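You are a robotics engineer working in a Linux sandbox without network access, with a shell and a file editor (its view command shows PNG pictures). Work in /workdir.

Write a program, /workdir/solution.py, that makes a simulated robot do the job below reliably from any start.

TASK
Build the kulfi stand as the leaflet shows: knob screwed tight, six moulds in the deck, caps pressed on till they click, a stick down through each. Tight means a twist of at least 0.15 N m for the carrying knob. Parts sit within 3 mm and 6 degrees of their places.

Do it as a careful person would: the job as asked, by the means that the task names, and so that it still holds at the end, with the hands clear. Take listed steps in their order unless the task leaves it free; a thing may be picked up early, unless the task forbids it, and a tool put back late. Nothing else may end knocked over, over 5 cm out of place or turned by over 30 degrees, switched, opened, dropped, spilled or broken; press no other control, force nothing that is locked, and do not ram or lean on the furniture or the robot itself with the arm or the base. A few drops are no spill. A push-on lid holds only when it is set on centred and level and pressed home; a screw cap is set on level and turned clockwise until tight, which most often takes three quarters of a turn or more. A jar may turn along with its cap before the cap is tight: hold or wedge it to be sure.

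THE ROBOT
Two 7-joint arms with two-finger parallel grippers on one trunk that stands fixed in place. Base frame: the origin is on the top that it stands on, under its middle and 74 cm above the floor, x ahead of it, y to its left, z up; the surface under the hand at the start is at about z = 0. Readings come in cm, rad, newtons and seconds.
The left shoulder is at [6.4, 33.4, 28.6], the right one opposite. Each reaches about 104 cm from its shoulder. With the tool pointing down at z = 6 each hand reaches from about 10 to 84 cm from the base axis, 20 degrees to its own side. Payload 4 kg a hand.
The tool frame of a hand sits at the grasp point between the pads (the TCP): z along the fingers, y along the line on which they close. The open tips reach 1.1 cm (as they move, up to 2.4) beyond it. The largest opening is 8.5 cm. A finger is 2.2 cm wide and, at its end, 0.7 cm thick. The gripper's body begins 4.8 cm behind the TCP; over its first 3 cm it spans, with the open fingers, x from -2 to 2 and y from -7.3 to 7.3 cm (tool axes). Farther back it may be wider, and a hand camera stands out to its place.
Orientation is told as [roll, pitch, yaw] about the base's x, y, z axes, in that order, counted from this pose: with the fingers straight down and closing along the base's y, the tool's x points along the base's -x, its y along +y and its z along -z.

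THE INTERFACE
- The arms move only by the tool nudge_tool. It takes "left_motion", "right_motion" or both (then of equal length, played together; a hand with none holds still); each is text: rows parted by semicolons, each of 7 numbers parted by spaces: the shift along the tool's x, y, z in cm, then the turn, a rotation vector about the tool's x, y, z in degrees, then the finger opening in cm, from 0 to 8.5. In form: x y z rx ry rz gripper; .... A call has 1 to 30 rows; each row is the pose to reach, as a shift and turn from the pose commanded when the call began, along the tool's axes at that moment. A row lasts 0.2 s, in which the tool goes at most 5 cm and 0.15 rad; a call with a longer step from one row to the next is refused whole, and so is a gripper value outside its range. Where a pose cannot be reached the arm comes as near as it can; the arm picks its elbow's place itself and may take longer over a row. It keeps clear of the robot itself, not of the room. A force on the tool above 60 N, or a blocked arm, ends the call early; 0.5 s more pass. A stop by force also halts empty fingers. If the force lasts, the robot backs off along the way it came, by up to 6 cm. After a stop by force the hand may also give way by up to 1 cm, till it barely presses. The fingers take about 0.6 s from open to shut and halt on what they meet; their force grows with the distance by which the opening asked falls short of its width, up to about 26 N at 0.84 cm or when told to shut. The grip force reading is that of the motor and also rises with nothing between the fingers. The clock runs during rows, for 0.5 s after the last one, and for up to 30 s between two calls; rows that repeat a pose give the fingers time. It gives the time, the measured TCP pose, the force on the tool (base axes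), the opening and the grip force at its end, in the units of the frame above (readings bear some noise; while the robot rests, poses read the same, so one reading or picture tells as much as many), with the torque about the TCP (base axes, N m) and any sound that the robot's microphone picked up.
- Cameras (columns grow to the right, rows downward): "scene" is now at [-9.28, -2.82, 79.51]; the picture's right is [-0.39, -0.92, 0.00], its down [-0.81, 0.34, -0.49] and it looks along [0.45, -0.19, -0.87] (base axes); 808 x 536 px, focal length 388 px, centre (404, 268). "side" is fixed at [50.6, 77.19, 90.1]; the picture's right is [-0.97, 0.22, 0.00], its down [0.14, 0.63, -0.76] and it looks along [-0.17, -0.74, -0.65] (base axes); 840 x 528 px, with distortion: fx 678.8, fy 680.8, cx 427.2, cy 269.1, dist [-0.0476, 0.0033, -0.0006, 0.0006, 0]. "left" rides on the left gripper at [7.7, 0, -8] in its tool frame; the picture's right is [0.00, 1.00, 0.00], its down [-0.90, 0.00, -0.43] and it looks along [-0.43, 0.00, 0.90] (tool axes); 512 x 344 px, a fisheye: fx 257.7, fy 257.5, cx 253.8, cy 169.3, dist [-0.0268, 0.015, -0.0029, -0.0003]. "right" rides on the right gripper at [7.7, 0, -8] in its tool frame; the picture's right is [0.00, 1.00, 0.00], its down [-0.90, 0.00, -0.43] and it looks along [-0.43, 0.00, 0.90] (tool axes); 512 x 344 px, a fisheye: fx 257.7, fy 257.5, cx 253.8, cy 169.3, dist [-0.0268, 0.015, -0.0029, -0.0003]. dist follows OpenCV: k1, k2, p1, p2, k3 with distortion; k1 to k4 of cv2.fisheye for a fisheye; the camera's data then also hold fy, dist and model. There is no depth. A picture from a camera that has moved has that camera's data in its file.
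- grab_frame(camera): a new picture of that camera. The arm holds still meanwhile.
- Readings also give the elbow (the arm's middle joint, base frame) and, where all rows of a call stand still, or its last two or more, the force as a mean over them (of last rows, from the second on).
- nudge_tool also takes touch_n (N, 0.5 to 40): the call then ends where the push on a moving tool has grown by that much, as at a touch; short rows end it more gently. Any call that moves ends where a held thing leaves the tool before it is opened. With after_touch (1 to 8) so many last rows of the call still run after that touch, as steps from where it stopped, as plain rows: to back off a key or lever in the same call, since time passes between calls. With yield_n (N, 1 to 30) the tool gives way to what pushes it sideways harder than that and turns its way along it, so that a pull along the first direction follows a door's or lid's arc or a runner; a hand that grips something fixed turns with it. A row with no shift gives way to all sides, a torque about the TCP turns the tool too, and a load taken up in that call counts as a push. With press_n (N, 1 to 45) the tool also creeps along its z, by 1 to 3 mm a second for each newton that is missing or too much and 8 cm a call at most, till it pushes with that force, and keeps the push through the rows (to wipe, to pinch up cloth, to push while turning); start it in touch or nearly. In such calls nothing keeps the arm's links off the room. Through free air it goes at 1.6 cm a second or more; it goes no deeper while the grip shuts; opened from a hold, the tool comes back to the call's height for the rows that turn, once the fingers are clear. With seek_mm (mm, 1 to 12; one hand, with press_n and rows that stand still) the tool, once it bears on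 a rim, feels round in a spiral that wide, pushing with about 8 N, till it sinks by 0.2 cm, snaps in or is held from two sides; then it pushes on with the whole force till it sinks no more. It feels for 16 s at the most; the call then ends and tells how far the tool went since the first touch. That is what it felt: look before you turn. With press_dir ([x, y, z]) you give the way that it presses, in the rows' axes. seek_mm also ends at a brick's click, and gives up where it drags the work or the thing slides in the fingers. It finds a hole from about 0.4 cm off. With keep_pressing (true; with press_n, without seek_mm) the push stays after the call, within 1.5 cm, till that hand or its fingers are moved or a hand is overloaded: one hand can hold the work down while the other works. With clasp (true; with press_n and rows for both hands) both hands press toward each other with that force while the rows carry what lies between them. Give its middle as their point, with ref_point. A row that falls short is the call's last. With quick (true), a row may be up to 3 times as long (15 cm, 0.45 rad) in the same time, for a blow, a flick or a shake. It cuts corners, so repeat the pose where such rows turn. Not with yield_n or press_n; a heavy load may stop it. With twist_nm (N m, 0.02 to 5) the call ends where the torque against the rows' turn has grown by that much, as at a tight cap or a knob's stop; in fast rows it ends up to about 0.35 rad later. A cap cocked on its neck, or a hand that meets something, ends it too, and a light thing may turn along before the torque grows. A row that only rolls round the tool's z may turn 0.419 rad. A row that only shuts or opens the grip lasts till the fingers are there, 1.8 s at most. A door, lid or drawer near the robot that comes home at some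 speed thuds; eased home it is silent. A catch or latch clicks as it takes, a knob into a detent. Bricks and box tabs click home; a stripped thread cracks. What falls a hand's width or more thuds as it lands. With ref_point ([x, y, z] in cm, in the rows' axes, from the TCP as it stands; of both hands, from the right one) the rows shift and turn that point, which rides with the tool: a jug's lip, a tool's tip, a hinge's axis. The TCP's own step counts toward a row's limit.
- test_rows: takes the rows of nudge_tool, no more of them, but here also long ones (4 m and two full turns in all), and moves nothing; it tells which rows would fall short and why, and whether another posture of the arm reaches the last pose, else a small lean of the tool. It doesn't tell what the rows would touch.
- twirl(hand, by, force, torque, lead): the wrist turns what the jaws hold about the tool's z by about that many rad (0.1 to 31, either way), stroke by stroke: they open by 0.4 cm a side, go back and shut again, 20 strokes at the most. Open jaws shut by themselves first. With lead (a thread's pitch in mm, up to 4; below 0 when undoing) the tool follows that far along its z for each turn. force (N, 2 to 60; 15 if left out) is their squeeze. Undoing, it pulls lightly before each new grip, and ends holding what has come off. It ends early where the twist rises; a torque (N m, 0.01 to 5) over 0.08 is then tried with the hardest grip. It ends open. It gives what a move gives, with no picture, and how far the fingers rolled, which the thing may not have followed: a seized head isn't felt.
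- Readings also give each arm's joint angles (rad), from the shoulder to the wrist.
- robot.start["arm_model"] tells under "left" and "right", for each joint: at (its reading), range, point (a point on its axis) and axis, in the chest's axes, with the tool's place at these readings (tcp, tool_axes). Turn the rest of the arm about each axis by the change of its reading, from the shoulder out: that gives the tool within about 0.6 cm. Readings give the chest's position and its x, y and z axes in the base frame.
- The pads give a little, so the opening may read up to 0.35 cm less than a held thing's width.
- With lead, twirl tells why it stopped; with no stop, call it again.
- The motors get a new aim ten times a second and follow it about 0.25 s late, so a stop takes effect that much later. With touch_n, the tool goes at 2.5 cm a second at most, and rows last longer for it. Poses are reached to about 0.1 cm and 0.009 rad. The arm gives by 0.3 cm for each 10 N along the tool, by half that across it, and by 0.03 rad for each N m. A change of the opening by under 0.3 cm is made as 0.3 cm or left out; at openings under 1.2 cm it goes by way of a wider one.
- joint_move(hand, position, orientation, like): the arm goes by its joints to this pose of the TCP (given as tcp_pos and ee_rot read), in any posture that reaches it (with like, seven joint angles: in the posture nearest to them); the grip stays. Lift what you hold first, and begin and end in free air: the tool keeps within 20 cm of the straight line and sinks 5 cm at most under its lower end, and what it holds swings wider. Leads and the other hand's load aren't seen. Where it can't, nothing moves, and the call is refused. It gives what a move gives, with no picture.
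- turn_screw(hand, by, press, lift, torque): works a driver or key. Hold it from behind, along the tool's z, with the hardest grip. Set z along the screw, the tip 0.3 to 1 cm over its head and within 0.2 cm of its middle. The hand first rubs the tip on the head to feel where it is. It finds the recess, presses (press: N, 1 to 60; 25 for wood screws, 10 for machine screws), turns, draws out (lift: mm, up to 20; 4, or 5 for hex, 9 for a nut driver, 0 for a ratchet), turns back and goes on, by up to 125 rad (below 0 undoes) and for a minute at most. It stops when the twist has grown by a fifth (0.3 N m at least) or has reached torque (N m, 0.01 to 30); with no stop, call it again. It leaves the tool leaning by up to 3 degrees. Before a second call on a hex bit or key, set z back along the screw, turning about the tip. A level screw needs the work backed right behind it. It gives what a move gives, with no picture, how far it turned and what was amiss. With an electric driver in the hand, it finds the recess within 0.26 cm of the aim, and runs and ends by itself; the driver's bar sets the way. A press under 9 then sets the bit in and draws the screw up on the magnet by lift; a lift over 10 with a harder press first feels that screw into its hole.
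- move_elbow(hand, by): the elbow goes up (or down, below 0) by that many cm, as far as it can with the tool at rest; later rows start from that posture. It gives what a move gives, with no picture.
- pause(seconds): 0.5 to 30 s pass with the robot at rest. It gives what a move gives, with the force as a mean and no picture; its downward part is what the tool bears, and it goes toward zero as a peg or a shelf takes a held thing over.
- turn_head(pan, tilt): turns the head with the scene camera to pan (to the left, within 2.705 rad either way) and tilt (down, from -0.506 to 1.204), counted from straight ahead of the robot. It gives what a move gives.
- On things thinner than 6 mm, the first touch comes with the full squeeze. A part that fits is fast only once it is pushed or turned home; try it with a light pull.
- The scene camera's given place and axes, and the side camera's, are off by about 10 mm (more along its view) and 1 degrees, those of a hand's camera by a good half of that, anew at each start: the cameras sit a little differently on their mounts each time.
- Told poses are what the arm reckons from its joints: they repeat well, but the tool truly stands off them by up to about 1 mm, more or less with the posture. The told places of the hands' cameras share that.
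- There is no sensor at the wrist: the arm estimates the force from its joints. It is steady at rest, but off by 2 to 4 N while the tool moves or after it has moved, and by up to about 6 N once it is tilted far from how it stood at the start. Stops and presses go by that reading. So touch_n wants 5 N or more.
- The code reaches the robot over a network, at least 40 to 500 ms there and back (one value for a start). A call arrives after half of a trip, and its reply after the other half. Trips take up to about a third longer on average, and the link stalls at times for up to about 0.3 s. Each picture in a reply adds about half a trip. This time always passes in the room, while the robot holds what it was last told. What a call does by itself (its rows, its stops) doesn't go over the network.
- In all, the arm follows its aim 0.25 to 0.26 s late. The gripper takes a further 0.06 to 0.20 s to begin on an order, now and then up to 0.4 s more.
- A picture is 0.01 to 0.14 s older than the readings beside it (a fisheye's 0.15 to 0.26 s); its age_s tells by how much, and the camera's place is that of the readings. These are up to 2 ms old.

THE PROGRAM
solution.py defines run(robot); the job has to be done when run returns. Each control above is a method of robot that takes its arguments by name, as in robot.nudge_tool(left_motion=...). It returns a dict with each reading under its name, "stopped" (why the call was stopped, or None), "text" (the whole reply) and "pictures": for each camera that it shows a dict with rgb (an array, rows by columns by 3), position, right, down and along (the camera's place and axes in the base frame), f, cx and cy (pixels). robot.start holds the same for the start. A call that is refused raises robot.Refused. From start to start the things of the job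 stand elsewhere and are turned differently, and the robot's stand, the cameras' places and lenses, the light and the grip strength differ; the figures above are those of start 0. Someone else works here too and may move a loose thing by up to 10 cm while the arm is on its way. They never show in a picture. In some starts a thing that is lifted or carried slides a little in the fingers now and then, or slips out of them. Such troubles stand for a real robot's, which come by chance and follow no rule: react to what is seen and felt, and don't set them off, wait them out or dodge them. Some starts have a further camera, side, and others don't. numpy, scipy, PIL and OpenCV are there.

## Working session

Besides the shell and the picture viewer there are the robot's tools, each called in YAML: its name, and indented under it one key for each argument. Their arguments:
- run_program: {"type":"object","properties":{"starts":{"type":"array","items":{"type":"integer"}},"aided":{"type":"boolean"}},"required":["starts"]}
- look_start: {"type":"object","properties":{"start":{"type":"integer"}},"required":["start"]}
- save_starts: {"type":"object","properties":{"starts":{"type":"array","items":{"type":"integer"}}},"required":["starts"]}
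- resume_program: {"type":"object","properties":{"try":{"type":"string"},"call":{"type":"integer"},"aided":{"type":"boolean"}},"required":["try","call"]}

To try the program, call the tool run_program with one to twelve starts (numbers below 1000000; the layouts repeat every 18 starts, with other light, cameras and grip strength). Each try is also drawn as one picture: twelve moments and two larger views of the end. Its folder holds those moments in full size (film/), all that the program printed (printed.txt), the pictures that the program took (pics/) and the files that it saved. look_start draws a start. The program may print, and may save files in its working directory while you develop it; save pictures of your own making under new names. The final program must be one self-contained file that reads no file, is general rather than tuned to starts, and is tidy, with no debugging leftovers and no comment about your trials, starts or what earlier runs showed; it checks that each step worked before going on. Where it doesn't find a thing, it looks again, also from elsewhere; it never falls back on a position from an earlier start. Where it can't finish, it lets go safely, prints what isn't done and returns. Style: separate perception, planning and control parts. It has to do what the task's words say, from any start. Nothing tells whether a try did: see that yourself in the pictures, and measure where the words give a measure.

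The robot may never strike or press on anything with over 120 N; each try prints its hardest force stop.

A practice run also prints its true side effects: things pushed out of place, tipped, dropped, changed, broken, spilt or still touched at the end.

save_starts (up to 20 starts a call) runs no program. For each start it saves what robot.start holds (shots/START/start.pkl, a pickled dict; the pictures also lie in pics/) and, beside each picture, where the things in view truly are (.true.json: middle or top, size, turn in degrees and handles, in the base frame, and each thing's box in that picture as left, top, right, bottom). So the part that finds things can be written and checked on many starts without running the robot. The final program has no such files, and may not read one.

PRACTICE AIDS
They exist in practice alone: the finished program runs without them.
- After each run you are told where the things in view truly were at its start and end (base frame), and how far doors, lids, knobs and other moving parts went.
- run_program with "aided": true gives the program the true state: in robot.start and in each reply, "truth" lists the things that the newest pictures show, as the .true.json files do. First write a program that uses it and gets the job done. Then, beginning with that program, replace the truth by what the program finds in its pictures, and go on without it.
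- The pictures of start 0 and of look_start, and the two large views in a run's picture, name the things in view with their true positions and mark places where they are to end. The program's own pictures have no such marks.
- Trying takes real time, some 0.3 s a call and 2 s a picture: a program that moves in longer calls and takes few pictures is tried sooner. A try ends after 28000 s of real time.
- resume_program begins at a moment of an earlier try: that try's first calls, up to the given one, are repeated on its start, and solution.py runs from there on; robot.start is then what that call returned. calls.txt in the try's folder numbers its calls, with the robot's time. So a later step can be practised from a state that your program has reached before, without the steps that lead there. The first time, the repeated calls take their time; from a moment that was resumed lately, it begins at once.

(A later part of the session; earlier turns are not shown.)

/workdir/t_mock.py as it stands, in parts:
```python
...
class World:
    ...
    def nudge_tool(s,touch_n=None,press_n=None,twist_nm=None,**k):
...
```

```bash
cd /workdir && for s in 96 97 98 101; do echo == $s; sed -n 40,190p runs/032_start$s/calls.txt | awk '{printf "%s:%s:%s ", $1,$2,substr($4,1,1)}'; echo; ls runs/032_start$s/pics/*.png | xargs -n1 basename | sort -n | awk -F_ '$1>40 && $1<190' | tr '\n' ' '; echo; done; grep -n "def release" -A22 solution.py; grep -n "def look" -A14 solution.py
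```

```text
== 96
40:100.4:g 41:105.4:n 42:108.2:m 43:108.6:g 44:112.0:n 45:112.3:g 46:114.5:n 47:114.8:g 48:115.4:t 49:120.0:n 50:120.4:g 51:122.3:n 52:122.7:g 53:124.3:n 54:126.9:n 55:128.6:n 56:129.8:n 57:134.7:n 58:135.1:g 59:138.0:n 60:139.3:n 61:143.4:n 62:144.9:n 63:146.3:n 64:148.2:n 65:148.6:g 66:149.4:t 67:153.4:n 68:153.8:g 69:155.6:n 70:156.0:g 71:157.4:n 72:160.1:n 73:162.1:n 74:163.4:n 75:167.8:n 76:172.1:n 77:172.5:g 78:174.6:n 79:175.8:n 80:176.9:n 81:179.1:n 82:186.4:n 83:187.8:n 84:193.1:n 85:194.4:n 86:196.0:n 87:201.3:n 88:202.9:n 89:208.3:n 90:209.6:n 91:211.2:n 92:216.5:n 93:218.6:n 94:223.8:n 95:225.1:n 96:226.8:n 97:232.2:n 98:233.7:n 99:238.9:n 100:240.2:n 101:241.8:n 102:247.1:n 103:248.7:n 104:254.0:n 105:255.2:n 106:256.7:n 107:261.9:n 108:263.4:n 109:268.6:n 110:269.9:n 111:271.5:n 112:277.2:n 113:279.2:n 114:284.5:n 115:285.8:n 116:287.2:n 117:294.9:n 118:296.9:n 119:302.2:n 120:303.4:n 121:304.9:n 122:311.6:n 123:313.0:n 124:316.9:n 125:318.1:n 126:319.8:n 127:321.0:n 128:321.4:g 129:322.9:n 130:323.2:g 131:324.8:n 132:325.1:g 133:326.6:n 134:327.0:g 135:328.5:n 136:328.8:g 137:330.8:n 138:332.2:n 139:333.5:n 140:335.1:n 141:336.9:n 142:337.3:g 143:338.8:n 144:339.2:g 145:340.7:n 146:341.0:g 147:342.5:n 148:342.9:g 149:344.4:n 150:344.8:g 151:346.7:n 152:348.1:n 153:350.2:n 154:350.6:g 155:351.3:t 156:354.2:n 157:354.5:g 158:356.4:n 159:356.7:g 160:358.2:n 161:360.8:n 162:363.0:n 163:364.2:n 164:366.7:n 165:367.1:g 166:369.2:n 167:370.6:n 168:377.3:n 169:378.9:n 170:380.4:n 171:380.7:g 172:381.5:t 173:384.3:n 174:384.7:g 175:386.5:n 176:386.8:g 177:388.3:n 178:391.0:n 179:392.9:n 180:394.2:n 181:396.7:n 182:397.0:g 183:399.1:n 184:400.6:n 185:407.0:n 186:408.5:n 187:409.9:n 188:410.3:g 189:410.9:t 190:413.8:n 
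046_left.png 048_left.png 051_left.png 055_left.png 058_left.png 060_left.png 064_left.png 066_left.png 074_left.png 082_left.png 086_left.png 088_left.png 097_left.png 157_left.png 159_left.png 161_left.png 163_left.png 166_left.png 172_left.png 174_left.png 176_left.png 178_left.png 180_left.png 185_left.png 188_left.png 
== 97
40:91.5:g 41:94.8:n 42:95.1:g 43:97.1:n 44:97.3:g 45:97.8:t 46:102.1:n 47:102.3:g 48:104.1:n 49:104.3:g 50:108.3:n 51:108.6:g 52:109.1:t 53:112.3:n 54:112.5:g 55:114.3:n 56:114.6:g 57:116.0:n 58:118.6:n 59:120.1:n 60:121.3:n 61:124.1:n 62:124.5:g 63:127.2:n 64:128.4:n 65:129.3:n 66:133.3:n 67:134.8:n 68:136.2:n 69:137.9:n 70:138.1:g 71:138.8:t 72:141.5:n 73:141.8:g 74:143.5:n 75:143.8:g 76:145.0:n 77:147.6:n 78:148.9:n 79:150.1:n 80:153.7:n 81:154.0:g 82:155.9:n 83:157.1:n 84:159.0:n 85:160.0:n 86:161.2:n 87:162.1:n 88:163.1:n 89:164.7:n 90:165.7:n 91:166.8:n 92:168.7:n 93:174.7:n 94:176.2:n 95:181.5:n 96:182.6:n 97:184.2:n 98:190.1:n 99:191.4:n 100:196.6:n 101:198.0:n 102:199.5:n 103:205.5:n 104:207.0:n 105:212.2:n 106:213.4:n 107:214.9:n 108:222.5:n 109:223.8:n 110:229.1:n 111:230.3:n 112:231.7:n 113:238.1:n 114:239.4:n 115:244.6:n 116:245.7:n 117:247.2:n 118:252.4:n 119:253.8:n 120:258.9:n 121:260.1:n 122:261.4:n 123:267.1:n 124:269.1:n 125:274.2:n 126:275.4:n 127:276.9:n 128:284.1:n 129:285.4:n 130:290.6:n 131:291.7:n 132:293.2:n 133:299.6:n 134:301.0:n 135:304.6:n 136:305.7:n 137:307.7:n 138:309.4:n 139:309.7:g 140:311.1:n 141:311.3:g 142:312.8:n 143:313.0:g 144:314.4:n 145:314.6:g 146:315.9:n 147:316.2:g 148:317.9:n 149:319.7:n 150:320.8:n 151:322.4:n 152:323.8:n 153:324.1:g 154:325.5:n 155:325.8:g 156:327.2:n 157:327.4:g 158:328.8:n 159:329.1:g 160:330.4:n 161:330.7:g 162:333.2:n 163:334.5:n 164:336.7:n 165:337.0:g 166:337.6:t 167:340.3:n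 168:340.6:g 169:342.3:n 170:342.5:g 171:343.9:n 172:346.4:n 173:348.5:n 174:349.7:n 175:352.7:n 176:352.9:g 177:354.9:n 178:356.2:n 179:362.7:n 180:364.1:n 181:365.4:n 182:365.6:g 183:366.1:t 184:368.6:n 185:368.9:g 186:370.6:n 187:370.8:g 188:372.1:n 189:374.7:n 190:376.7:n 
043_right.png 045_right.png 048_right.png 051_right.png 053_right.png 056_right.png 059_right.png 062_right.png 065_right.png 068_right.png 071_right.png 078_right.png 088_right.png 091_right.png 094_right.png 101_right.png 170_right.png 172_right.png 174_right.png 176_right.png 179_right.png 185_right.png 187_right.png 189_right.png 
== 98
40:86.2:g 41:89.3:n 42:89.5:g 43:91.3:n 44:91.4:g 45:91.6:t 46:95.9:n 47:96.0:g 48:97.6:n 49:97.7:g 50:98.9:n 51:101.4:n 52:102.8:n 53:103.8:n 54:106.2:n 55:106.4:g 56:109.0:n 57:110.0:n 58:113.9:n 59:115.1:n 60:116.3:n 61:118.0:n 62:118.1:g 63:118.4:t 64:121.8:n 65:122.0:g 66:123.5:n 67:123.6:g 68:124.7:n 69:127.2:n 70:128.6:n 71:129.6:n 72:132.9:n 73:136.2:n 74:136.3:g 75:138.1:n 76:139.1:n 77:141.1:n 78:146.1:n 79:147.9:n 80:153.0:n 81:154.0:n 82:155.5:n 83:160.5:n 84:161.7:n 85:166.7:n 86:167.8:n 87:169.2:n 88:174.2:n 89:175.7:n 90:180.7:n 91:181.7:n 92:183.0:n 93:188.0:n 94:189.4:n 95:194.7:n 96:195.7:n 97:197.1:n 98:202.1:n 99:203.4:n 100:208.4:n 101:209.4:n 102:210.9:n 103:217.5:n 104:218.9:n 105:224.0:n 106:225.0:n 107:226.4:n 108:231.5:n 109:233.3:n 110:238.3:n 111:239.4:n 112:240.8:n 113:247.5:n 114:249.0:n 115:254.0:n 116:255.0:n 117:256.5:n 118:261.6:n 119:262.8:n 120:266.4:n 121:267.4:n 122:268.8:n 123:269.9:n 124:270.1:g 125:271.2:n 126:271.4:g 127:272.6:n 128:272.7:g 129:273.9:n 130:274.0:g 131:275.2:n 132:275.3:g 133:277.2:n 134:278.6:n 135:279.7:n 136:281.1:n 137:282.0:n 138:282.2:g 139:283.4:n 140:283.5:g 141:284.7:n 142:284.8:g 143:286.1:n 144:286.2:g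 145:287.4:n 146:287.5:g 147:289.3:n 148:290.5:n 149:292.8:n 150:292.9:g 151:293.2:t 152:296.1:n 153:296.2:g 154:297.7:n 155:297.8:g 156:298.9:n 157:301.4:n 158:303.3:n 159:304.4:n 160:306.8:n 161:307.0:g 162:308.7:n 163:310.0:n 164:316.4:n 165:318.0:n 166:319.4:n 167:319.5:g 168:319.9:t 169:322.4:n 170:322.5:g 171:324.0:n 172:324.1:g 173:325.2:n 174:327.7:n 175:329.6:n 176:330.6:n 177:335.1:n 178:335.2:g 179:337.0:n 180:338.2:n 181:344.4:n 182:345.6:n 183:346.9:n 184:347.0:g 185:347.3:t 186:350.1:n 187:352.9:n 188:353.1:g 189:354.7:n 190:354.8:g 
043_right.png 045_right.png 048_right.png 050_right.png 053_right.png 055_right.png 059_right.png 061_right.png 068_right.png 077_right.png 081_right.png 083_right.png 092_right.png 152_right.png 154_right.png 156_right.png 158_right.png 160_right.png 167_right.png 169_right.png 171_right.png 173_right.png 175_right.png 180_right.png 183_right.png 185_right.png 
== 101
40:85.3:g 41:88.4:n 42:88.5:g 43:90.3:n 44:90.4:g 45:90.7:t 46:94.7:n 47:94.8:g 48:96.4:n 49:96.5:g 50:97.8:n 51:100.2:n 52:101.6:n 53:102.6:n 54:105.4:n 55:105.5:g 56:108.1:n 57:109.1:n 58:110.8:n 59:111.6:n 60:112.6:n 61:113.4:n 62:114.9:n 63:115.7:n 64:116.7:n 65:117.5:n 66:118.3:n 67:119.2:n 68:120.8:n 69:121.6:n 70:122.6:n 71:124.1:n 72:125.0:n 73:126.0:n 74:126.8:n 75:130.7:n 76:132.1:n 77:133.5:n 78:135.1:n 79:135.2:g 80:135.6:t 81:137.9:n 82:140.1:n 83:140.2:g 84:141.7:n 85:141.8:g 86:142.9:n 87:145.3:n 88:146.9:n 89:147.9:n 90:148.1:t 91:150.2:n 92:152.2:n 93:154.0:n 94:155.8:n 95:159.0:n 96:160.2:n 97:161.6:n 98:161.8:t 99:164.0:n 100:164.1:g 101:165.6:n 102:165.7:g 103:166.8:n 104:169.2:n 105:170.6:n 106:171.6:n 107:175.3:n 108:175.4:g 109:177.1:n 110:177.2:g 111:178.3:n 112:180.0:m 113:180.1:t 114:183.3:n 115:186.2:n 116:187.4:n 117:189.0:n 118:190.2:n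 119:194.1:n 120:197.3:n 121:197.4:g 122:200.4:n 123:200.6:g 124:203.6:n 125:203.7:g 126:206.9:n 127:207.1:g 128:210.1:n 129:210.2:g 130:212.5:t 131:215.7:n 132:218.3:n 133:218.4:g 134:219.9:n 135:220.0:g 136:221.1:n 137:223.5:n 138:224.9:n 139:225.9:n 140:230.1:n 141:230.3:g 142:232.0:n 143:233.0:n 144:233.8:n 145:235.7:n 146:241.6:n 147:242.8:n 148:247.8:n 149:248.8:n 150:250.0:n 151:255.0:n 152:256.2:n 153:261.2:n 154:262.2:n 155:263.6:n 156:269.8:n 157:271.2:n 158:276.2:n 159:277.2:n 160:278.6:n 161:284.0:n 162:285.2:n 163:290.2:n 164:291.2:n 165:292.6:n 166:300.0:n 167:302.2:n 168:307.2:n 169:308.2:n 170:309.4:n 171:317.2:n 172:318.4:n 173:323.4:n 174:324.4:n 175:325.8:n 176:331.2:n 177:332.4:n 178:337.4:n 179:338.4:n 180:339.6:n 181:348.2:n 182:349.4:n 183:354.5:n 184:355.5:n 185:356.9:n 186:363.5:n 187:364.9:n 188:368.4:n 189:369.4:n 190:370.8:n 
043_right.png 045_right.png 048_right.png 050_right.png 053_right.png 055_right.png 059_right.png 061_right.png 068_right.png 097_right.png 102_right.png 104_right.png 122_right.png 124_right.png 131_right.png 133_right.png 146_right.png 148_right.png 150_right.png 152_right.png 155_right.png 159_right.png 161_right.png 168_right.png 
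1767:    def release(self):
1768-        """Opens the fingers. Returns the part as it is left."""
1769-        thing, opening, self.load = self.carried(), self.load.opening, None
1770-        self.set_fingers(opening)
1771-        return thing
1772-
1773-    def look(self):
1774-        """Takes a picture. A held part is measured in it and then left out of it."""
1775-        picture = self.order("grab_frame", camera=self.hand)["pictures"][self.hand]
1776-        view = View(picture, self.eye, self.pose, self.width)
1777-        if self.load:
1778-            held = self.carried()
1779-            if held.kind is not STICK:
1780-                fit = held.seen_in(view)
1781-                self.slid = not fit or distance(fit.xy, held.xy) > 0.22
1782-                if not self.slid:
1783-                    held.take([fit])
1784-                    self.load = Grip.on(held, self.pose, self.load.width)
1785-            view.hide(held.hull())
1786-        return view
1787-
1788-
1789-# ======================================================================================
1394:    def lookout(self, hand, xy, z, twist, back=0.0):
1395-        """The pose over a place, or back from it on the camera's side, if that is in reach and has room."""
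1396-        heading = azimuth(hand, xy) + twist
1397-        pose = Pose.pointing(at_height(xy + back * unit(heading), z), heading)
1398-        return pose if self.allows(hand, pose) and Obstacles(self.scene).gaps(pose, hand_balls(8.5)).min() > 1.5 else None
1399-
1400:    def lookouts(self, hand, xy, spots):
1401-        return list(filter(None, (self.lookout(hand, xy, *spot) for spot in spots)))
1402-
1403-    def round_trip(self, hand, xy):
1404-        """Poses from which the camera sees a place from all sides."""
1405-        sides = [self.lookouts(hand, xy, [(z, twist, back) for back in (9.0, 3.0, -5.0) for z in (20.0, 26.0, 32.0)])[:1]
1406-                 for twist in (-2.3, -1.15, 0.0, 1.15, 2.3)]
1407-        return [pose for side in sides for pose in side]
1408-
1409-
1410-class Rescuer:
1411-    """Plans how to get a fallen part upright again."""
1412-
1413-    HEIGHTS = {KNOB: (1.55,), MOULD: (5.0, 6.5, 3.0), CAP: (0.5, 1.6), STICK: (12.4, 11.2, 13.0, 9.0, 6.8)}
1414-    RESTING = {KNOB: np.pi / 2, MOULD: 1.46, CAP: np.pi, STICK: np.pi / 2}
--
1773:    def look(self):
1774-        """Takes a picture. A held part is measured in it and then left out of it."""
1775-        picture = self.order("grab_frame", camera=self.hand)["pictures"][self.hand]
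1776-        view = View(picture, self.eye, self.pose, self.width)
1777-        if self.load:
1778-            held = self.carried()
1779-            if held.kind is not STICK:
1780-                fit = held.seen_in(view)
1781-                self.slid = not fit or distance(fit.xy, held.xy) > 0.22
1782-                if not self.slid:
1783-                    held.take([fit])
1784-                    self.load = Grip.on(held, self.pose, self.load.width)
1785-            view.hide(held.hull())
1786-        return view
1787-
```

```bash
cd /workdir && sed -n 186,240p runs/032_start101/calls.txt | awk '{printf "%s:%s:%s ", $1,$2,substr($4,1,1)}'; echo
cat > solution.py <<'E'
import numpy as np
def run(robot):
    s = robot.start
    hand = min(("left", "right"), key=lambda h: s[h + "_tcp_pos"][2])
    print(hand, s[hand + "_tcp_pos"], s[hand + "_width"])
    def rows(a, w, n=3): return {hand + "_motion": "; ".join([f"0 0 0 0 0 {a} {w}"] * n)}
    def say(tag, o):
        T = {t["name"]: t["yaw"] for t in o.get("truth", []) if "knob" in t["name"] or "base" in t["name"]}
        ps = [robot.pause(seconds=1.0)[hand + "_moment"][2] for _ in range(3)]
        print(tag, "Mz %.2f | %.3f sd %.2f" % (o[hand + "_moment"][2], np.mean(ps), np.std(ps)), "w %.2f" % o[hand + "_width"], "yaw %.1f" % np.degrees(o[hand + "_ee_rot"][2]), T, [l for l in o["text"].split("\n") if "heard" in l])
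    w = s[hand + "_width"]
    for k in range(2): say("air ccw", robot.nudge_tool(**rows(-4, round(w, 1))))
    for k in range(2): say("air cw", robot.nudge_tool(**rows(4, round(w, 1))))
    say("shut", robot.nudge_tool(**rows(0, 0)))
    for k in range(10): say("on", robot.nudge_tool(**rows(3, 0)))
E
```

```text
186:363.5:n 187:364.9:n 188:368.4:n 189:369.4:n 190:370.8:n 191:371.8:n 192:371.9:g 193:373.1:n 194:373.2:g 195:374.4:n 196:374.5:g 197:376.0:n 198:377.2:n 199:379.9:n 200:380.0:g 201:380.3:t 202:382.7:n 203:382.9:g 204:384.3:n 205:384.4:g 206:385.5:n 207:387.9:n 208:389.3:n 209:390.3:n 210:392.8:n 211:392.9:g 212:394.6:n 213:395.8:n 214:402.0:n 215:403.4:n 216:404.6:n 217:404.8:g 218:405.1:t 219:407.9:n 220:408.0:g 221:409.5:n 222:409.6:g 223:410.6:n 224:413.1:n 225:414.7:n 226:415.7:n 227:420.3:n 228:420.4:g 229:422.1:n 230:423.3:n 231:429.7:n 232:430.9:n 233:432.1:n 234:432.2:g 235:432.5:t 236:437.1:n 237:437.2:g 238:438.7:n 239:438.8:g 240:439.9:n 
```

resume_program:
  try: "032_start96"
  call: 151
  aided: true

```text
start 96: the program ran to its end; ended at 453 s after 60 calls; force stops 0; side effects: kulfi knob is still touched; picture: runs/033_start96/film.png
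truly, at the start (base frame, cm): kulfi stand base middle [35.6, -6.0, 4.4], turned -88.0 degrees; six-hole deck middle [43.1, 27.2, 1.1], turned -93.0 degrees; kulfi mould middle [11.9, -0.5, 4.3], turned -129.0 degrees; bamboo stick middle [35.9, -27.4, 7.4], turned 98.0 degrees; kulfi mould middle [13.9, 20.3, 4.3], turned -56.0 degrees; bamboo stick middle [36.5, -31.9, 7.4], turned 98.0 degrees; kulfi mould middle [17.2, 13.0, 4.3], turned -72.0 degrees; bamboo stick middle [37.2, -36.3, 7.4], turned 98.0 degrees; kulfi mould middle [20.6, 0.0, 4.3], turned -126.0 degrees; bamboo stick middle [39.8, -26.8, 7.4], turned 98.0 degrees; kulfi mould middle [36.9, 9.5, 4.3], turned 88.0 degrees; bamboo stick middle [40.5, -31.3, 7.4], turned 98.0 degrees; kulfi mould middle [25.0, 19.6, 4.3], turned -167.0 degrees; bamboo stick middle [41.1, -35.7, 7.4], turned 98.0 degrees; carrying knob middle [44.8, 9.4, 1.4], turned -82.0 degrees; mould cap middle [11.0, -9.4, 1.0], turned 70.0 degrees
truly, at the end (base frame, cm): kulfi stand base middle [35.5, -5.8, 4.4], turned -89.0 degrees; six-hole deck middle [35.4, -5.8, 6.5], turned -138.0 degrees; kulfi mould middle [11.9, -0.5, 4.3], turned -129.0 degrees; bamboo stick middle [35.9, -27.4, 7.4], turned 98.0 degrees; kulfi mould middle [13.9, 20.3, 4.3], turned -56.0 degrees; bamboo stick middle [36.5, -31.9, 7.4], turned 98.0 degrees; kulfi mould middle [17.2, 13.0, 4.3], turned -72.0 degrees; bamboo stick middle [37.2, -36.3, 7.4], turned 98.0 degrees; kulfi mould middle [20.6, 0.0, 4.3], turned -126.0 degrees; bamboo stick middle [39.8, -26.8, 7.4], turned 98.0 degrees; kulfi mould middle [36.9, 9.5, 4.3], turned 88.0 degrees; bamboo stick middle [40.5, -31.3, 7.4], turned 98.0 degrees; kulfi mould middle [25.0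, 19.6, 4.3], turned -167.0 degrees; bamboo stick middle [41.1, -35.7, 7.4], turned 98.0 degrees; carrying knob middle [35.5, -5.8, 9.0], turned 95.0 degrees; mould cap middle [11.0, -9.4, 1.0], turned 70.0 degrees
left [35.6, -5.89, 10.69] 4.84
air ccw Mz 0.00 | 0.007 sd 0.00 w 4.84 yaw -152.9 {'kulfi stand base': -89.0, 'carrying knob': 97.0} []
air ccw Mz -0.03 | -0.017 sd 0.00 w 4.84 yaw -148.4 {'kulfi stand base': -89.0, 'carrying knob': 97.0} []
air cw Mz 0.11 | 0.100 sd 0.00 w 4.84 yaw -152.6 {'kulfi stand base': -89.0, 'carrying knob': 97.0} []
air cw Mz -0.12 | -0.117 sd 0.00 w 4.84 yaw -156.7 {'kulfi stand base': -89.0, 'carrying knob': 97.0} []
shut Mz 0.05 | -0.033 sd 0.05 w 2.92 yaw -156.7 {'kulfi stand base': -89.0, 'carrying knob': 97.0} []
on Mz 0.23 | 0.107 sd 0.13 w 2.92 yaw -158.8 {'kulfi stand base': -89.0, 'carrying knob': 97.0} []
on Mz 0.35 | 0.210 sd 0.07 w 2.92 yaw -161.7 {'kulfi stand base': -89.0, 'carrying knob': 96.0} []
on Mz 0.27 | 0.073 sd 0.04 w 2.96 yaw -165.0 {'kulfi stand base': -90.0, 'carrying knob': 95.0} []
on Mz 0.33 | 0.163 sd 0.10 w 2.96 yaw -168.2 {'kulfi stand base': -90.0, 'carrying knob': 95.0} []
on Mz 0.05 | -0.057 sd 0.10 w 3.00 yaw -170.9 {'kulfi stand base': -90.0, 'carrying knob': 94.0} []
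on Mz 0.26 | 0.100 sd 0.02 w 3.00 yaw -174.2 {'kulfi stand base': -90.0, 'carrying knob': 94.0} []
on Mz 0.10 | -0.010 sd 0.03 w 3.00 yaw -177.0 {'kulfi stand base': -90.0, 'carrying knob': 94.0} []
on Mz 0.16 | -0.193 sd 0.04 w 3.00 yaw 179.8 {'kulfi stand base': -90.0, 'carrying knob': 94.0} []
on Mz 0.12 | 0.003 sd 0.03 w 2.96 yaw 176.6 {'kulfi stand base': -90.0, 'carrying knob': 94.0} []
on Mz 0.03 | -0.070 sd 0.02 w 2.92 yaw 173.3 {'kulfi stand base': -90.0, 'carrying knob': 95.0} []
```

```bash
cd /workdir && cat > probe_twist.py <<'E'
import numpy as np
def run(robot):
    s = robot.start
    hand = min(("left", "right"), key=lambda h: s[h + "_tcp_pos"][2])
    def rows(a, w, n=2): return {hand + "_motion": "; ".join([f"0 0 0 0 0 {a} {w}"] * n)}
    def rel(o):
        T = {t["name"]: t["yaw"] for t in o.get("truth", [])}
        return T["carrying knob"] - T["kulfi stand base"]
    wrap = lambda a: (a + 180) % 360 - 180
    o = robot.nudge_tool(**rows(0, 0, 3))
    end = rel(o)
    print(hand, "grip", o[hand + "_grasp_force"], "rel", end)
    data = []
    for k in range(8):
        for _ in range(12):
            o = robot.nudge_tool(**rows(-8, 0))
            if wrap(rel(o) - end) > 40: break
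        line = []
        for _ in range(24):
            o = robot.nudge_tool(**rows(3, 0))
            d = wrap(rel(o) - end)
            data.append((d, o[hand + "_moment"][2]))
            line.append("%d:%.2f" % data[-1])
            if d <= 1: break
        print(" ".join(line))
    D = np.array(data)
    for lo in range(-3, 48, 4):
        m = (D[:, 0] >= lo) & (D[:, 0] < lo + 4)
        if m.any(): print("deg short of the end %d..%d: n %d Mz %.3f +- %.3f" % (lo, lo + 3, m.sum(), D[m, 1].mean(), D[m, 1].std() / np.sqrt(m.sum())))
E
cp probe_twist.py solution.py
```

```text
(no output)
```

resume_program:
  try: "032_start96"
  call: 151
  aided: true

```text
start 96: the program ran to its end; ended at 628 s after 223 calls; force stops 0; side effects: kulfi knob is still touched; picture: runs/034_start96/film.png
truly, at the start (base frame, cm): kulfi stand base middle [35.6, -6.0, 4.4], turned -88.0 degrees; six-hole deck middle [43.1, 27.2, 1.1], turned -93.0 degrees; kulfi mould middle [11.9, -0.5, 4.3], turned -129.0 degrees; bamboo stick middle [35.9, -27.4, 7.4], turned 98.0 degrees; kulfi mould middle [13.9, 20.3, 4.3], turned -56.0 degrees; bamboo stick middle [36.5, -31.9, 7.4], turned 98.0 degrees; kulfi mould middle [17.2, 13.0, 4.3], turned -72.0 degrees; bamboo stick middle [37.2, -36.3, 7.4], turned 98.0 degrees; kulfi mould middle [20.6, 0.0, 4.3], turned -126.0 degrees; bamboo stick middle [39.8, -26.8, 7.4], turned 98.0 degrees; kulfi mould middle [36.9, 9.5, 4.3], turned 88.0 degrees; bamboo stick middle [40.5, -31.3, 7.4], turned 98.0 degrees; kulfi mould middle [25.0, 19.6, 4.3], turned -167.0 degrees; bamboo stick middle [41.1, -35.7, 7.4], turned 98.0 degrees; carrying knob middle [44.8, 9.4, 1.4], turned -82.0 degrees; mould cap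 middle [11.0, -9.4, 1.0], turned 70.0 degrees
truly, at the end (base frame, cm): kulfi stand base middle [35.3, -5.7, 4.4], turned -131.0 degrees; six-hole deck middle [35.3, -5.7, 6.5], turned -180.0 degrees; kulfi mould middle [11.9, -0.5, 4.3], turned -129.0 degrees; bamboo stick middle [35.9, -27.4, 7.4], turned 98.0 degrees; kulfi mould middle [13.9, 20.3, 4.3], turned -56.0 degrees; bamboo stick middle [36.5, -31.9, 7.4], turned 98.0 degrees; kulfi mould middle [17.2, 13.0, 4.3], turned -72.0 degrees; bamboo stick middle [37.2, -36.3, 7.4], turned 98.0 degrees; kulfi mould middle [20.6, 0.0, 4.3], turned -126.0 degrees; bamboo stick middle [39.8, -26.8, 7.4], turned 98.0 degrees; kulfi mould middle [36.9, 9.5, 4.3], turned 88.0 degrees; bamboo stick middle [40.5, -31.3, 7.4], turned 98.0 degrees; kulfi mould middle [25.0, 19.6, 4.3], turned -167.0 degrees; bamboo stick middle [41.1, -35.7, 7.4], turned 98.0 degrees; carrying knob middle [35.3, -5.7, 9.0], turned 58.0 degrees; mould cap middle [11.0, -9.4, 1.0], turned 70.0 degrees
left grip 33.0 rel 186.0
45:-0.04 42:-0.06 39:0.00 36:-0.15 33:0.05 30:0.14 28:-0.04 25:0.15 22:0.22 19:0.11 16:0.22 14:0.24 11:0.47 9:0.69 6:0.38 4:0.50 2:0.29 1:0.35
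43:-0.14 40:0.00 38:0.01 35:0.23 32:0.07 29:-0.02 26:0.28 23:0.14 21:0.01 18:0.19 16:0.31 13:0.34 11:0.28 9:0.40 6:0.53 5:0.48 3:0.50 1:0.21
45:0.07 42:-0.20 39:0.05 36:0.01 33:-0.03 30:0.10 27:0.04 24:0.27 22:0.17 19:0.21 16:0.27 14:0.57 12:0.51 9:0.31 7:0.26 5:0.52 2:0.53 1:0.35
39:0.05 36:0.00 33:0.03 30:0.09 27:0.02 24:0.15 21:0.17 19:0.26 17:0.33 14:0.23 12:0.34 10:0.34 7:0.48 5:0.32 3:0.52 1:0.43
45:0.04 42:0.05 39:-0.18 36:0.13 33:0.06 30:0.20 27:0.12 25:-0.02 22:0.25 19:0.11 16:0.24 13:0.17 12:0.05 11:0.33 10:0.20 9:0.20 7:0.43 7:0.34 6:0.36 5:0.23 4:0.39 3:0.06 2:0.55 3:0.37
45:0.17 42:-0.06 39:0.29 36:-0.03 33:0.09 30:0.08 27:0.16 25:0.21 22:0.16 19:0.23 16:0.37 14:0.22 13:0.35 10:0.35 9:0.47 7:0.42 6:0.15 6:0.23 5:0.24 5:-0.03 4:0.00 3:0.11 3:0.39 3:0.35
45:-0.07 42:-0.07 39:0.04 37:0.07 34:0.07 31:-0.03 28:0.15 25:0.11 22:0.20 19:0.08 17:0.18 15:-0.08 13:0.52 11:0.38 10:0.35 8:0.26 7:0.43 7:0.21 6:0.07 6:0.13 5:0.09 4:0.16 4:0.11 4:0.33
41:-0.02 38:0.02 35:0.01 32:-0.02 29:-0.08 26:0.19 24:0.22 20:0.21 19:0.29 16:0.32 13:0.25 12:0.37 11:0.52 9:0.27 7:0.15 7:0.21 6:0.12 6:0.33 4:0.42 4:0.54 4:0.29 3:0.17 3:0.42 3:0.39
deg short of the end 1..4: n 26 Mz 0.336 +- 0.030
deg short of the end 5..8: n 26 Mz 0.282 +- 0.029
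deg short of the end 9..12: n 19 Mz 0.359 +- 0.031
deg short of the end 13..16: n 16 Mz 0.284 +- 0.035
deg short of the end 17..20: n 11 Mz 0.200 +- 0.022
deg short of the end 21..24: n 11 Mz 0.178 +- 0.020
deg short of the end 25..28: n 12 Mz 0.114 +- 0.027
deg short of the end 29..32: n 10 Mz 0.053 +- 0.026
deg short of the end 33..36: n 13 Mz 0.036 +- 0.024
deg short of the end 37..40: n 10 Mz 0.035 +- 0.034
deg short of the end 41..44: n 7 Mz -0.071 +- 0.028
deg short of the end 45..48: n 5 Mz 0.034 +- 0.038
```

```bash
cd /workdir && sed -i 's/for k in range(8):/for k in range(3):/; s/for _ in range(24):/for _ in range(18):/; s/range(-3, 48, 4)/range(-3, 48, 8)/; s/lo + 4)/lo + 8)/; s/lo + 3,/lo + 7,/' probe_twist.py && cp probe_twist.py solution.py && tail -8 solution.py
```

```text
            data.append((d, o[hand + "_moment"][2]))
            line.append("%d:%.2f" % data[-1])
            if d <= 1: break
        print(" ".join(line))
    D = np.array(data)
    for lo in range(-3, 48, 8):
        m = (D[:, 0] >= lo) & (D[:, 0] < lo + 8)
        if m.any(): print("deg short of the end %d..%d: n %d Mz %.3f +- %.3f" % (lo, lo + 7, m.sum(), D[m, 1].mean(), D[m, 1].std() / np.sqrt(m.sum())))
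```

resume_program:
  try: "032_start97"
  call: 162
  aided: true

```text
start 97: the program ran to its end; ended at 415 s after 70 calls; force stops 0; side effects: kulfi knob is still touched; picture: runs/035_start97/film.png
truly, at the start (base frame, cm): kulfi stand base middle [40.9, -30.0, 4.4], turned -97.0 degrees; six-hole deck middle [48.4, 1.8, 1.1], turned -90.0 degrees; kulfi mould middle [23.7, 5.4, 4.3], turned 60.0 degrees; bamboo stick middle [41.9, -48.8, 7.4], turned 93.0 degrees; kulfi mould middle [18.3, -10.5, 4.3], turned -156.0 degrees; bamboo stick middle [42.1, -53.3, 7.4], turned 93.0 degrees; kulfi mould middle [28.0, -7.9, 4.3], turned -41.0 degrees; bamboo stick middle [42.3, -57.8, 7.4], turned 93.0 degrees; kulfi mould middle [39.7, -12.6, 4.3], turned 13.0 degrees; bamboo stick middle [45.9, -48.6, 7.4], turned 93.0 degrees; kulfi mould middle [49.1, -13.2, 4.3], turned -49.0 degrees; bamboo stick middle [46.1, -53.1, 7.4], turned 93.0 degrees; kulfi mould middle [25.9, -19.5, 4.3], turned -11.0 degrees; bamboo stick middle [46.3, -57.6, 7.4], turned 93.0 degrees; carrying knob middle [51.8, -44.1, 1.4], turned 125.0 degrees; mould cap middle [27.5, -63.9, 1.0], turned -107.0 degrees
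truly, at the end (base frame, cm): kulfi stand base middle [40.9, -29.9, 4.4], turned -97.0 degrees; six-hole deck middle [40.9, -29.9, 6.5], turned -127.0 degrees; kulfi mould middle [23.7, 5.4, 4.3], turned 60.0 degrees; bamboo stick middle [41.9, -48.8, 7.4], turned 93.0 degrees; kulfi mould middle [18.3, -10.5, 4.3], turned -156.0 degrees; bamboo stick middle [42.1, -53.3, 7.4], turned 93.0 degrees; kulfi mould middle [28.0, -7.9, 4.3], turned -41.0 degrees; bamboo stick middle [42.3, -57.8, 7.4], turned 93.0 degrees; kulfi mould middle [39.7, -12.6, 4.3], turned 13.0 degrees; bamboo stick middle [45.9, -48.6, 7.4], turned 93.0 degrees; kulfi mould middle [49.1, -13.2, 4.3], turned -49.0 degrees; bamboo stick middle [46.1, -53.1, 7.4], turned 93.0 degrees; kulfi mould middle [25.9, -19.5, 4.3], turned -11.0 degrees; bamboo stick middle [46.3, -57.6, 7.4], turned 93.0 degrees; carrying knob middle [40.9, -29.9, 9.0], turned 166.0 degrees; mould cap middle [27.5, -63.9, 1.0], turned -107.0 degrees
right grip 32.7 rel 261.0
39:0.03 36:-0.03 33:0.00 31:0.02 28:0.03 25:0.27 22:0.21 19:0.14 17:0.14 14:0.18 12:0.18 10:0.33 7:0.32 5:0.56 3:0.57 1:0.49
39:-0.13 36:-0.06 32:0.03 30:0.01 27:0.08 24:0.12 21:0.08 18:0.08 16:0.13 14:0.36 11:0.37 9:0.39 6:0.49 4:0.40 2:0.45 0:0.19
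45:-0.21 43:-0.21 40:-0.27 37:-0.12 34:-0.13 31:-0.07 28:-0.01 25:-0.10 22:-0.06 20:0.07 17:0.19 14:0.17 12:0.17 10:0.34 7:0.25 5:0.27 3:0.23 2:0.30
deg short of the end -3..4: n 7 Mz 0.376 +- 0.049
deg short of the end 5..12: n 11 Mz 0.334 +- 0.034
deg short of the end 13..20: n 9 Mz 0.162 +- 0.027
deg short of the end 21..28: n 9 Mz 0.069 +- 0.038
deg short of the end 29..36: n 8 Mz -0.029 +- 0.018
deg short of the end 37..44: n 5 Mz -0.140 +- 0.045
deg short of the end 45..52: n 1 Mz -0.210 +- 0.000
```

resume_program:
  try: "032_start98"
  call: 147
  aided: true

```text
start 98: the program ran to its end; ended at 360 s after 67 calls; force stops 0; side effects: kulfi knob is still touched; picture: runs/036_start98/film.png
truly, at the start (base frame, cm): kulfi stand base middle [36.8, -29.0, 4.4], turned -91.0 degrees; six-hole deck middle [42.7, 2.5, 1.1], turned -97.0 degrees; kulfi mould middle [18.1, -18.2, 4.3], turned -157.0 degrees; bamboo stick middle [43.3, -49.4, 7.4], turned 95.0 degrees; kulfi mould middle [31.2, -12.6, 4.3], turned 130.0 degrees; bamboo stick middle [43.7, -53.9, 7.4], turned 95.0 degrees; kulfi mould middle [1.3, -12.7, 4.3], turned 7.0 degrees; bamboo stick middle [44.0, -58.4, 7.4], turned 95.0 degrees; kulfi mould middle [14.8, -36.5, 4.3], turned 74.0 degrees; bamboo stick middle [47.3, -49.1, 7.4], turned 95.0 degrees; kulfi mould middle [38.9, -12.3, 4.3], turned 81.0 degrees; bamboo stick middle [47.7, -53.5, 7.4], turned 95.0 degrees; kulfi mould middle [24.4, -0.3, 4.3], turned 86.0 degrees; bamboo stick middle [48.0, -58.0, 7.4], turned 95.0 degrees; carrying knob middle [55.8, -59.3, 1.4], turned 154.0 degrees; mould cap middle [27.6, -46.8, 1.0], turned 0.0 degrees
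truly, at the end (base frame, cm): kulfi stand base middle [36.8, -29.0, 4.4], turned -91.0 degrees; six-hole deck middle [36.8, -29.1, 6.5], turned -136.0 degrees; kulfi mould middle [18.1, -18.2, 4.3], turned -157.0 degrees; bamboo stick middle [43.3, -49.4, 7.4], turned 95.0 degrees; kulfi mould middle [31.2, -12.6, 4.3], turned 130.0 degrees; bamboo stick middle [43.7, -53.9, 7.4], turned 95.0 degrees; kulfi mould middle [1.3, -12.7, 4.3], turned 7.0 degrees; bamboo stick middle [44.0, -58.4, 7.4], turned 95.0 degrees; kulfi mould middle [14.8, -36.5, 4.3], turned 74.0 degrees; bamboo stick middle [47.3, -49.1, 7.4], turned 95.0 degrees; kulfi mould middle [38.9, -12.3, 4.3], turned 81.0 degrees; bamboo stick middle [47.7, -53.5, 7.4], turned 95.0 degrees; kulfi mould middle [24.4, -0.3, 4.3], turned 86.0 degrees; bamboo stick middle [48.0, -58.0, 7.4], turned 95.0 degrees; carrying knob middle [36.8, -29.0, 9.0], turned -80.0 degrees; mould cap middle [27.6, -46.8, 1.0], turned 0.0 degrees
right grip 26.0 rel 11.0
38:0.01 35:0.01 32:0.03 29:0.00 26:-0.08 23:0.14 20:0.10 17:-0.08 15:0.10 12:0.07 10:0.24 7:0.32 4:0.39 2:0.38 0:0.42
40:-0.04 37:-0.04 34:-0.02 31:0.01 28:0.02 25:-0.03 22:-0.16 19:0.10 16:-0.06 14:0.17 11:0.10 8:0.36 6:0.36 4:0.44 1:0.35
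43:0.06 40:-0.02 37:-0.01 34:0.06 31:0.07 28:0.06 25:-0.01 22:0.06 19:-0.02 17:0.03 14:0.01 11:0.17 8:0.30 6:0.26 4:0.29 2:0.43 0:0.58
deg short of the end -3..4: n 8 Mz 0.410 +- 0.028
deg short of the end 5..12: n 9 Mz 0.242 +- 0.034
deg short of the end 13..20: n 9 Mz 0.039 +- 0.026
deg short of the end 21..28: n 8 Mz 0.000 +- 0.031
deg short of the end 29..36: n 7 Mz 0.023 +- 0.011
deg short of the end 37..44: n 6 Mz -0.007 +- 0.014
```

resume_program:
  try: "032_start101"
  call: 197
  aided: true

```text
start 101: the program ran to its end; ended at 444 s after 67 calls; force stops 0; side effects: kulfi knob is still touched; picture: runs/037_start101/film.png
truly, at the start (base frame, cm): kulfi stand base middle [40.3, -20.8, 4.4], turned -87.0 degrees; six-hole deck middle [51.4, 13.1, 1.1], turned -94.0 degrees; kulfi mould middle [25.1, -24.6, 4.3], turned 179.0 degrees; bamboo stick middle [44.2, -37.1, 7.4], turned 99.0 degrees; kulfi mould middle [29.5, 4.2, 4.3], turned 32.0 degrees; bamboo stick middle [44.9, -41.6, 7.4], turned 99.0 degrees; kulfi mould middle [8.2, 18.5, 4.3], turned -173.0 degrees; bamboo stick middle [45.5, -46.0, 7.4], turned 99.0 degrees; kulfi mould middle [26.1, -34.8, 4.3], turned -122.0 degrees; bamboo stick middle [48.1, -36.5, 7.4], turned 99.0 degrees; kulfi mould middle [40.0, -3.5, 4.3], turned -23.0 degrees; bamboo stick middle [48.8, -40.9, 7.4], turned 99.0 degrees; kulfi mould middle [23.8, -7.0, 4.3], turned -173.0 degrees; bamboo stick middle [49.5, -45.4, 7.4], turned 99.0 degrees; carrying knob middle [13.4, -40.1, 1.4], turned -160.0 degrees; mould cap middle [25.3, -16.1, 1.0], turned 175.0 degrees
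truly, at the end (base frame, cm): kulfi stand base middle [40.3, -20.8, 4.4], turned -89.0 degrees; six-hole deck middle [40.4, -20.8, 6.5], turned -126.0 degrees; kulfi mould middle [25.1, -24.6, 4.3], turned 179.0 degrees; bamboo stick middle [44.2, -37.1, 7.4], turned 99.0 degrees; kulfi mould middle [29.5, 4.2, 4.3], turned 32.0 degrees; bamboo stick middle [44.9, -41.6, 7.4], turned 99.0 degrees; kulfi mould middle [8.2, 18.5, 4.3], turned -173.0 degrees; bamboo stick middle [45.5, -46.0, 7.4], turned 99.0 degrees; kulfi mould middle [26.1, -34.8, 4.3], turned -122.0 degrees; bamboo stick middle [48.1, -36.5, 7.4], turned 99.0 degrees; kulfi mould middle [40.0, -3.5, 4.3], turned -23.0 degrees; bamboo stick middle [48.8, -40.9, 7.4], turned 99.0 degrees; kulfi mould middle [23.8, -7.0, 4.3], turned -173.0 degrees; bamboo stick middle [49.5, -45.4, 7.4], turned 99.0 degrees; carrying knob middle [40.3, -20.8, 9.0], turned 23.0 degrees; mould cap middle [25.3, -16.1, 1.0], turned 175.0 degrees
right grip 27.6 rel 111.0
43:0.04 40:-0.04 37:-0.04 34:0.05 31:0.03 28:0.10 25:0.05 22:0.13 19:0.07 16:-0.03 14:0.06 11:0.21 8:0.21 5:0.37 3:0.32 1:0.21
44:-0.03 41:0.01 38:0.05 35:0.19 32:0.15 29:0.09 26:0.09 24:0.11 21:0.16 18:0.24 15:0.33 12:0.18 9:0.32 6:0.25 3:0.44 2:0.40 -1:0.46
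42:-0.01 39:0.07 36:0.05 33:0.01 30:0.08 27:0.14 24:0.18 22:0.18 19:0.19 16:0.22 13:0.26 10:0.08 7:0.27 4:0.39 1:0.36
deg short of the end -3..4: n 7 Mz 0.369 +- 0.029
deg short of the end 5..12: n 8 Mz 0.236 +- 0.029
deg short of the end 13..20: n 8 Mz 0.167 +- 0.040
deg short of the end 21..28: n 9 Mz 0.127 +- 0.014
deg short of the end 29..36: n 8 Mz 0.081 +- 0.020
deg short of the end 37..44: n 8 Mz 0.006 +- 0.014
```

```bash
cd /workdir && cp solution_final_032.py.bak solution.py && cmp solution.py runs/032_start90/solution.py && echo restored
```

```text
restored
```

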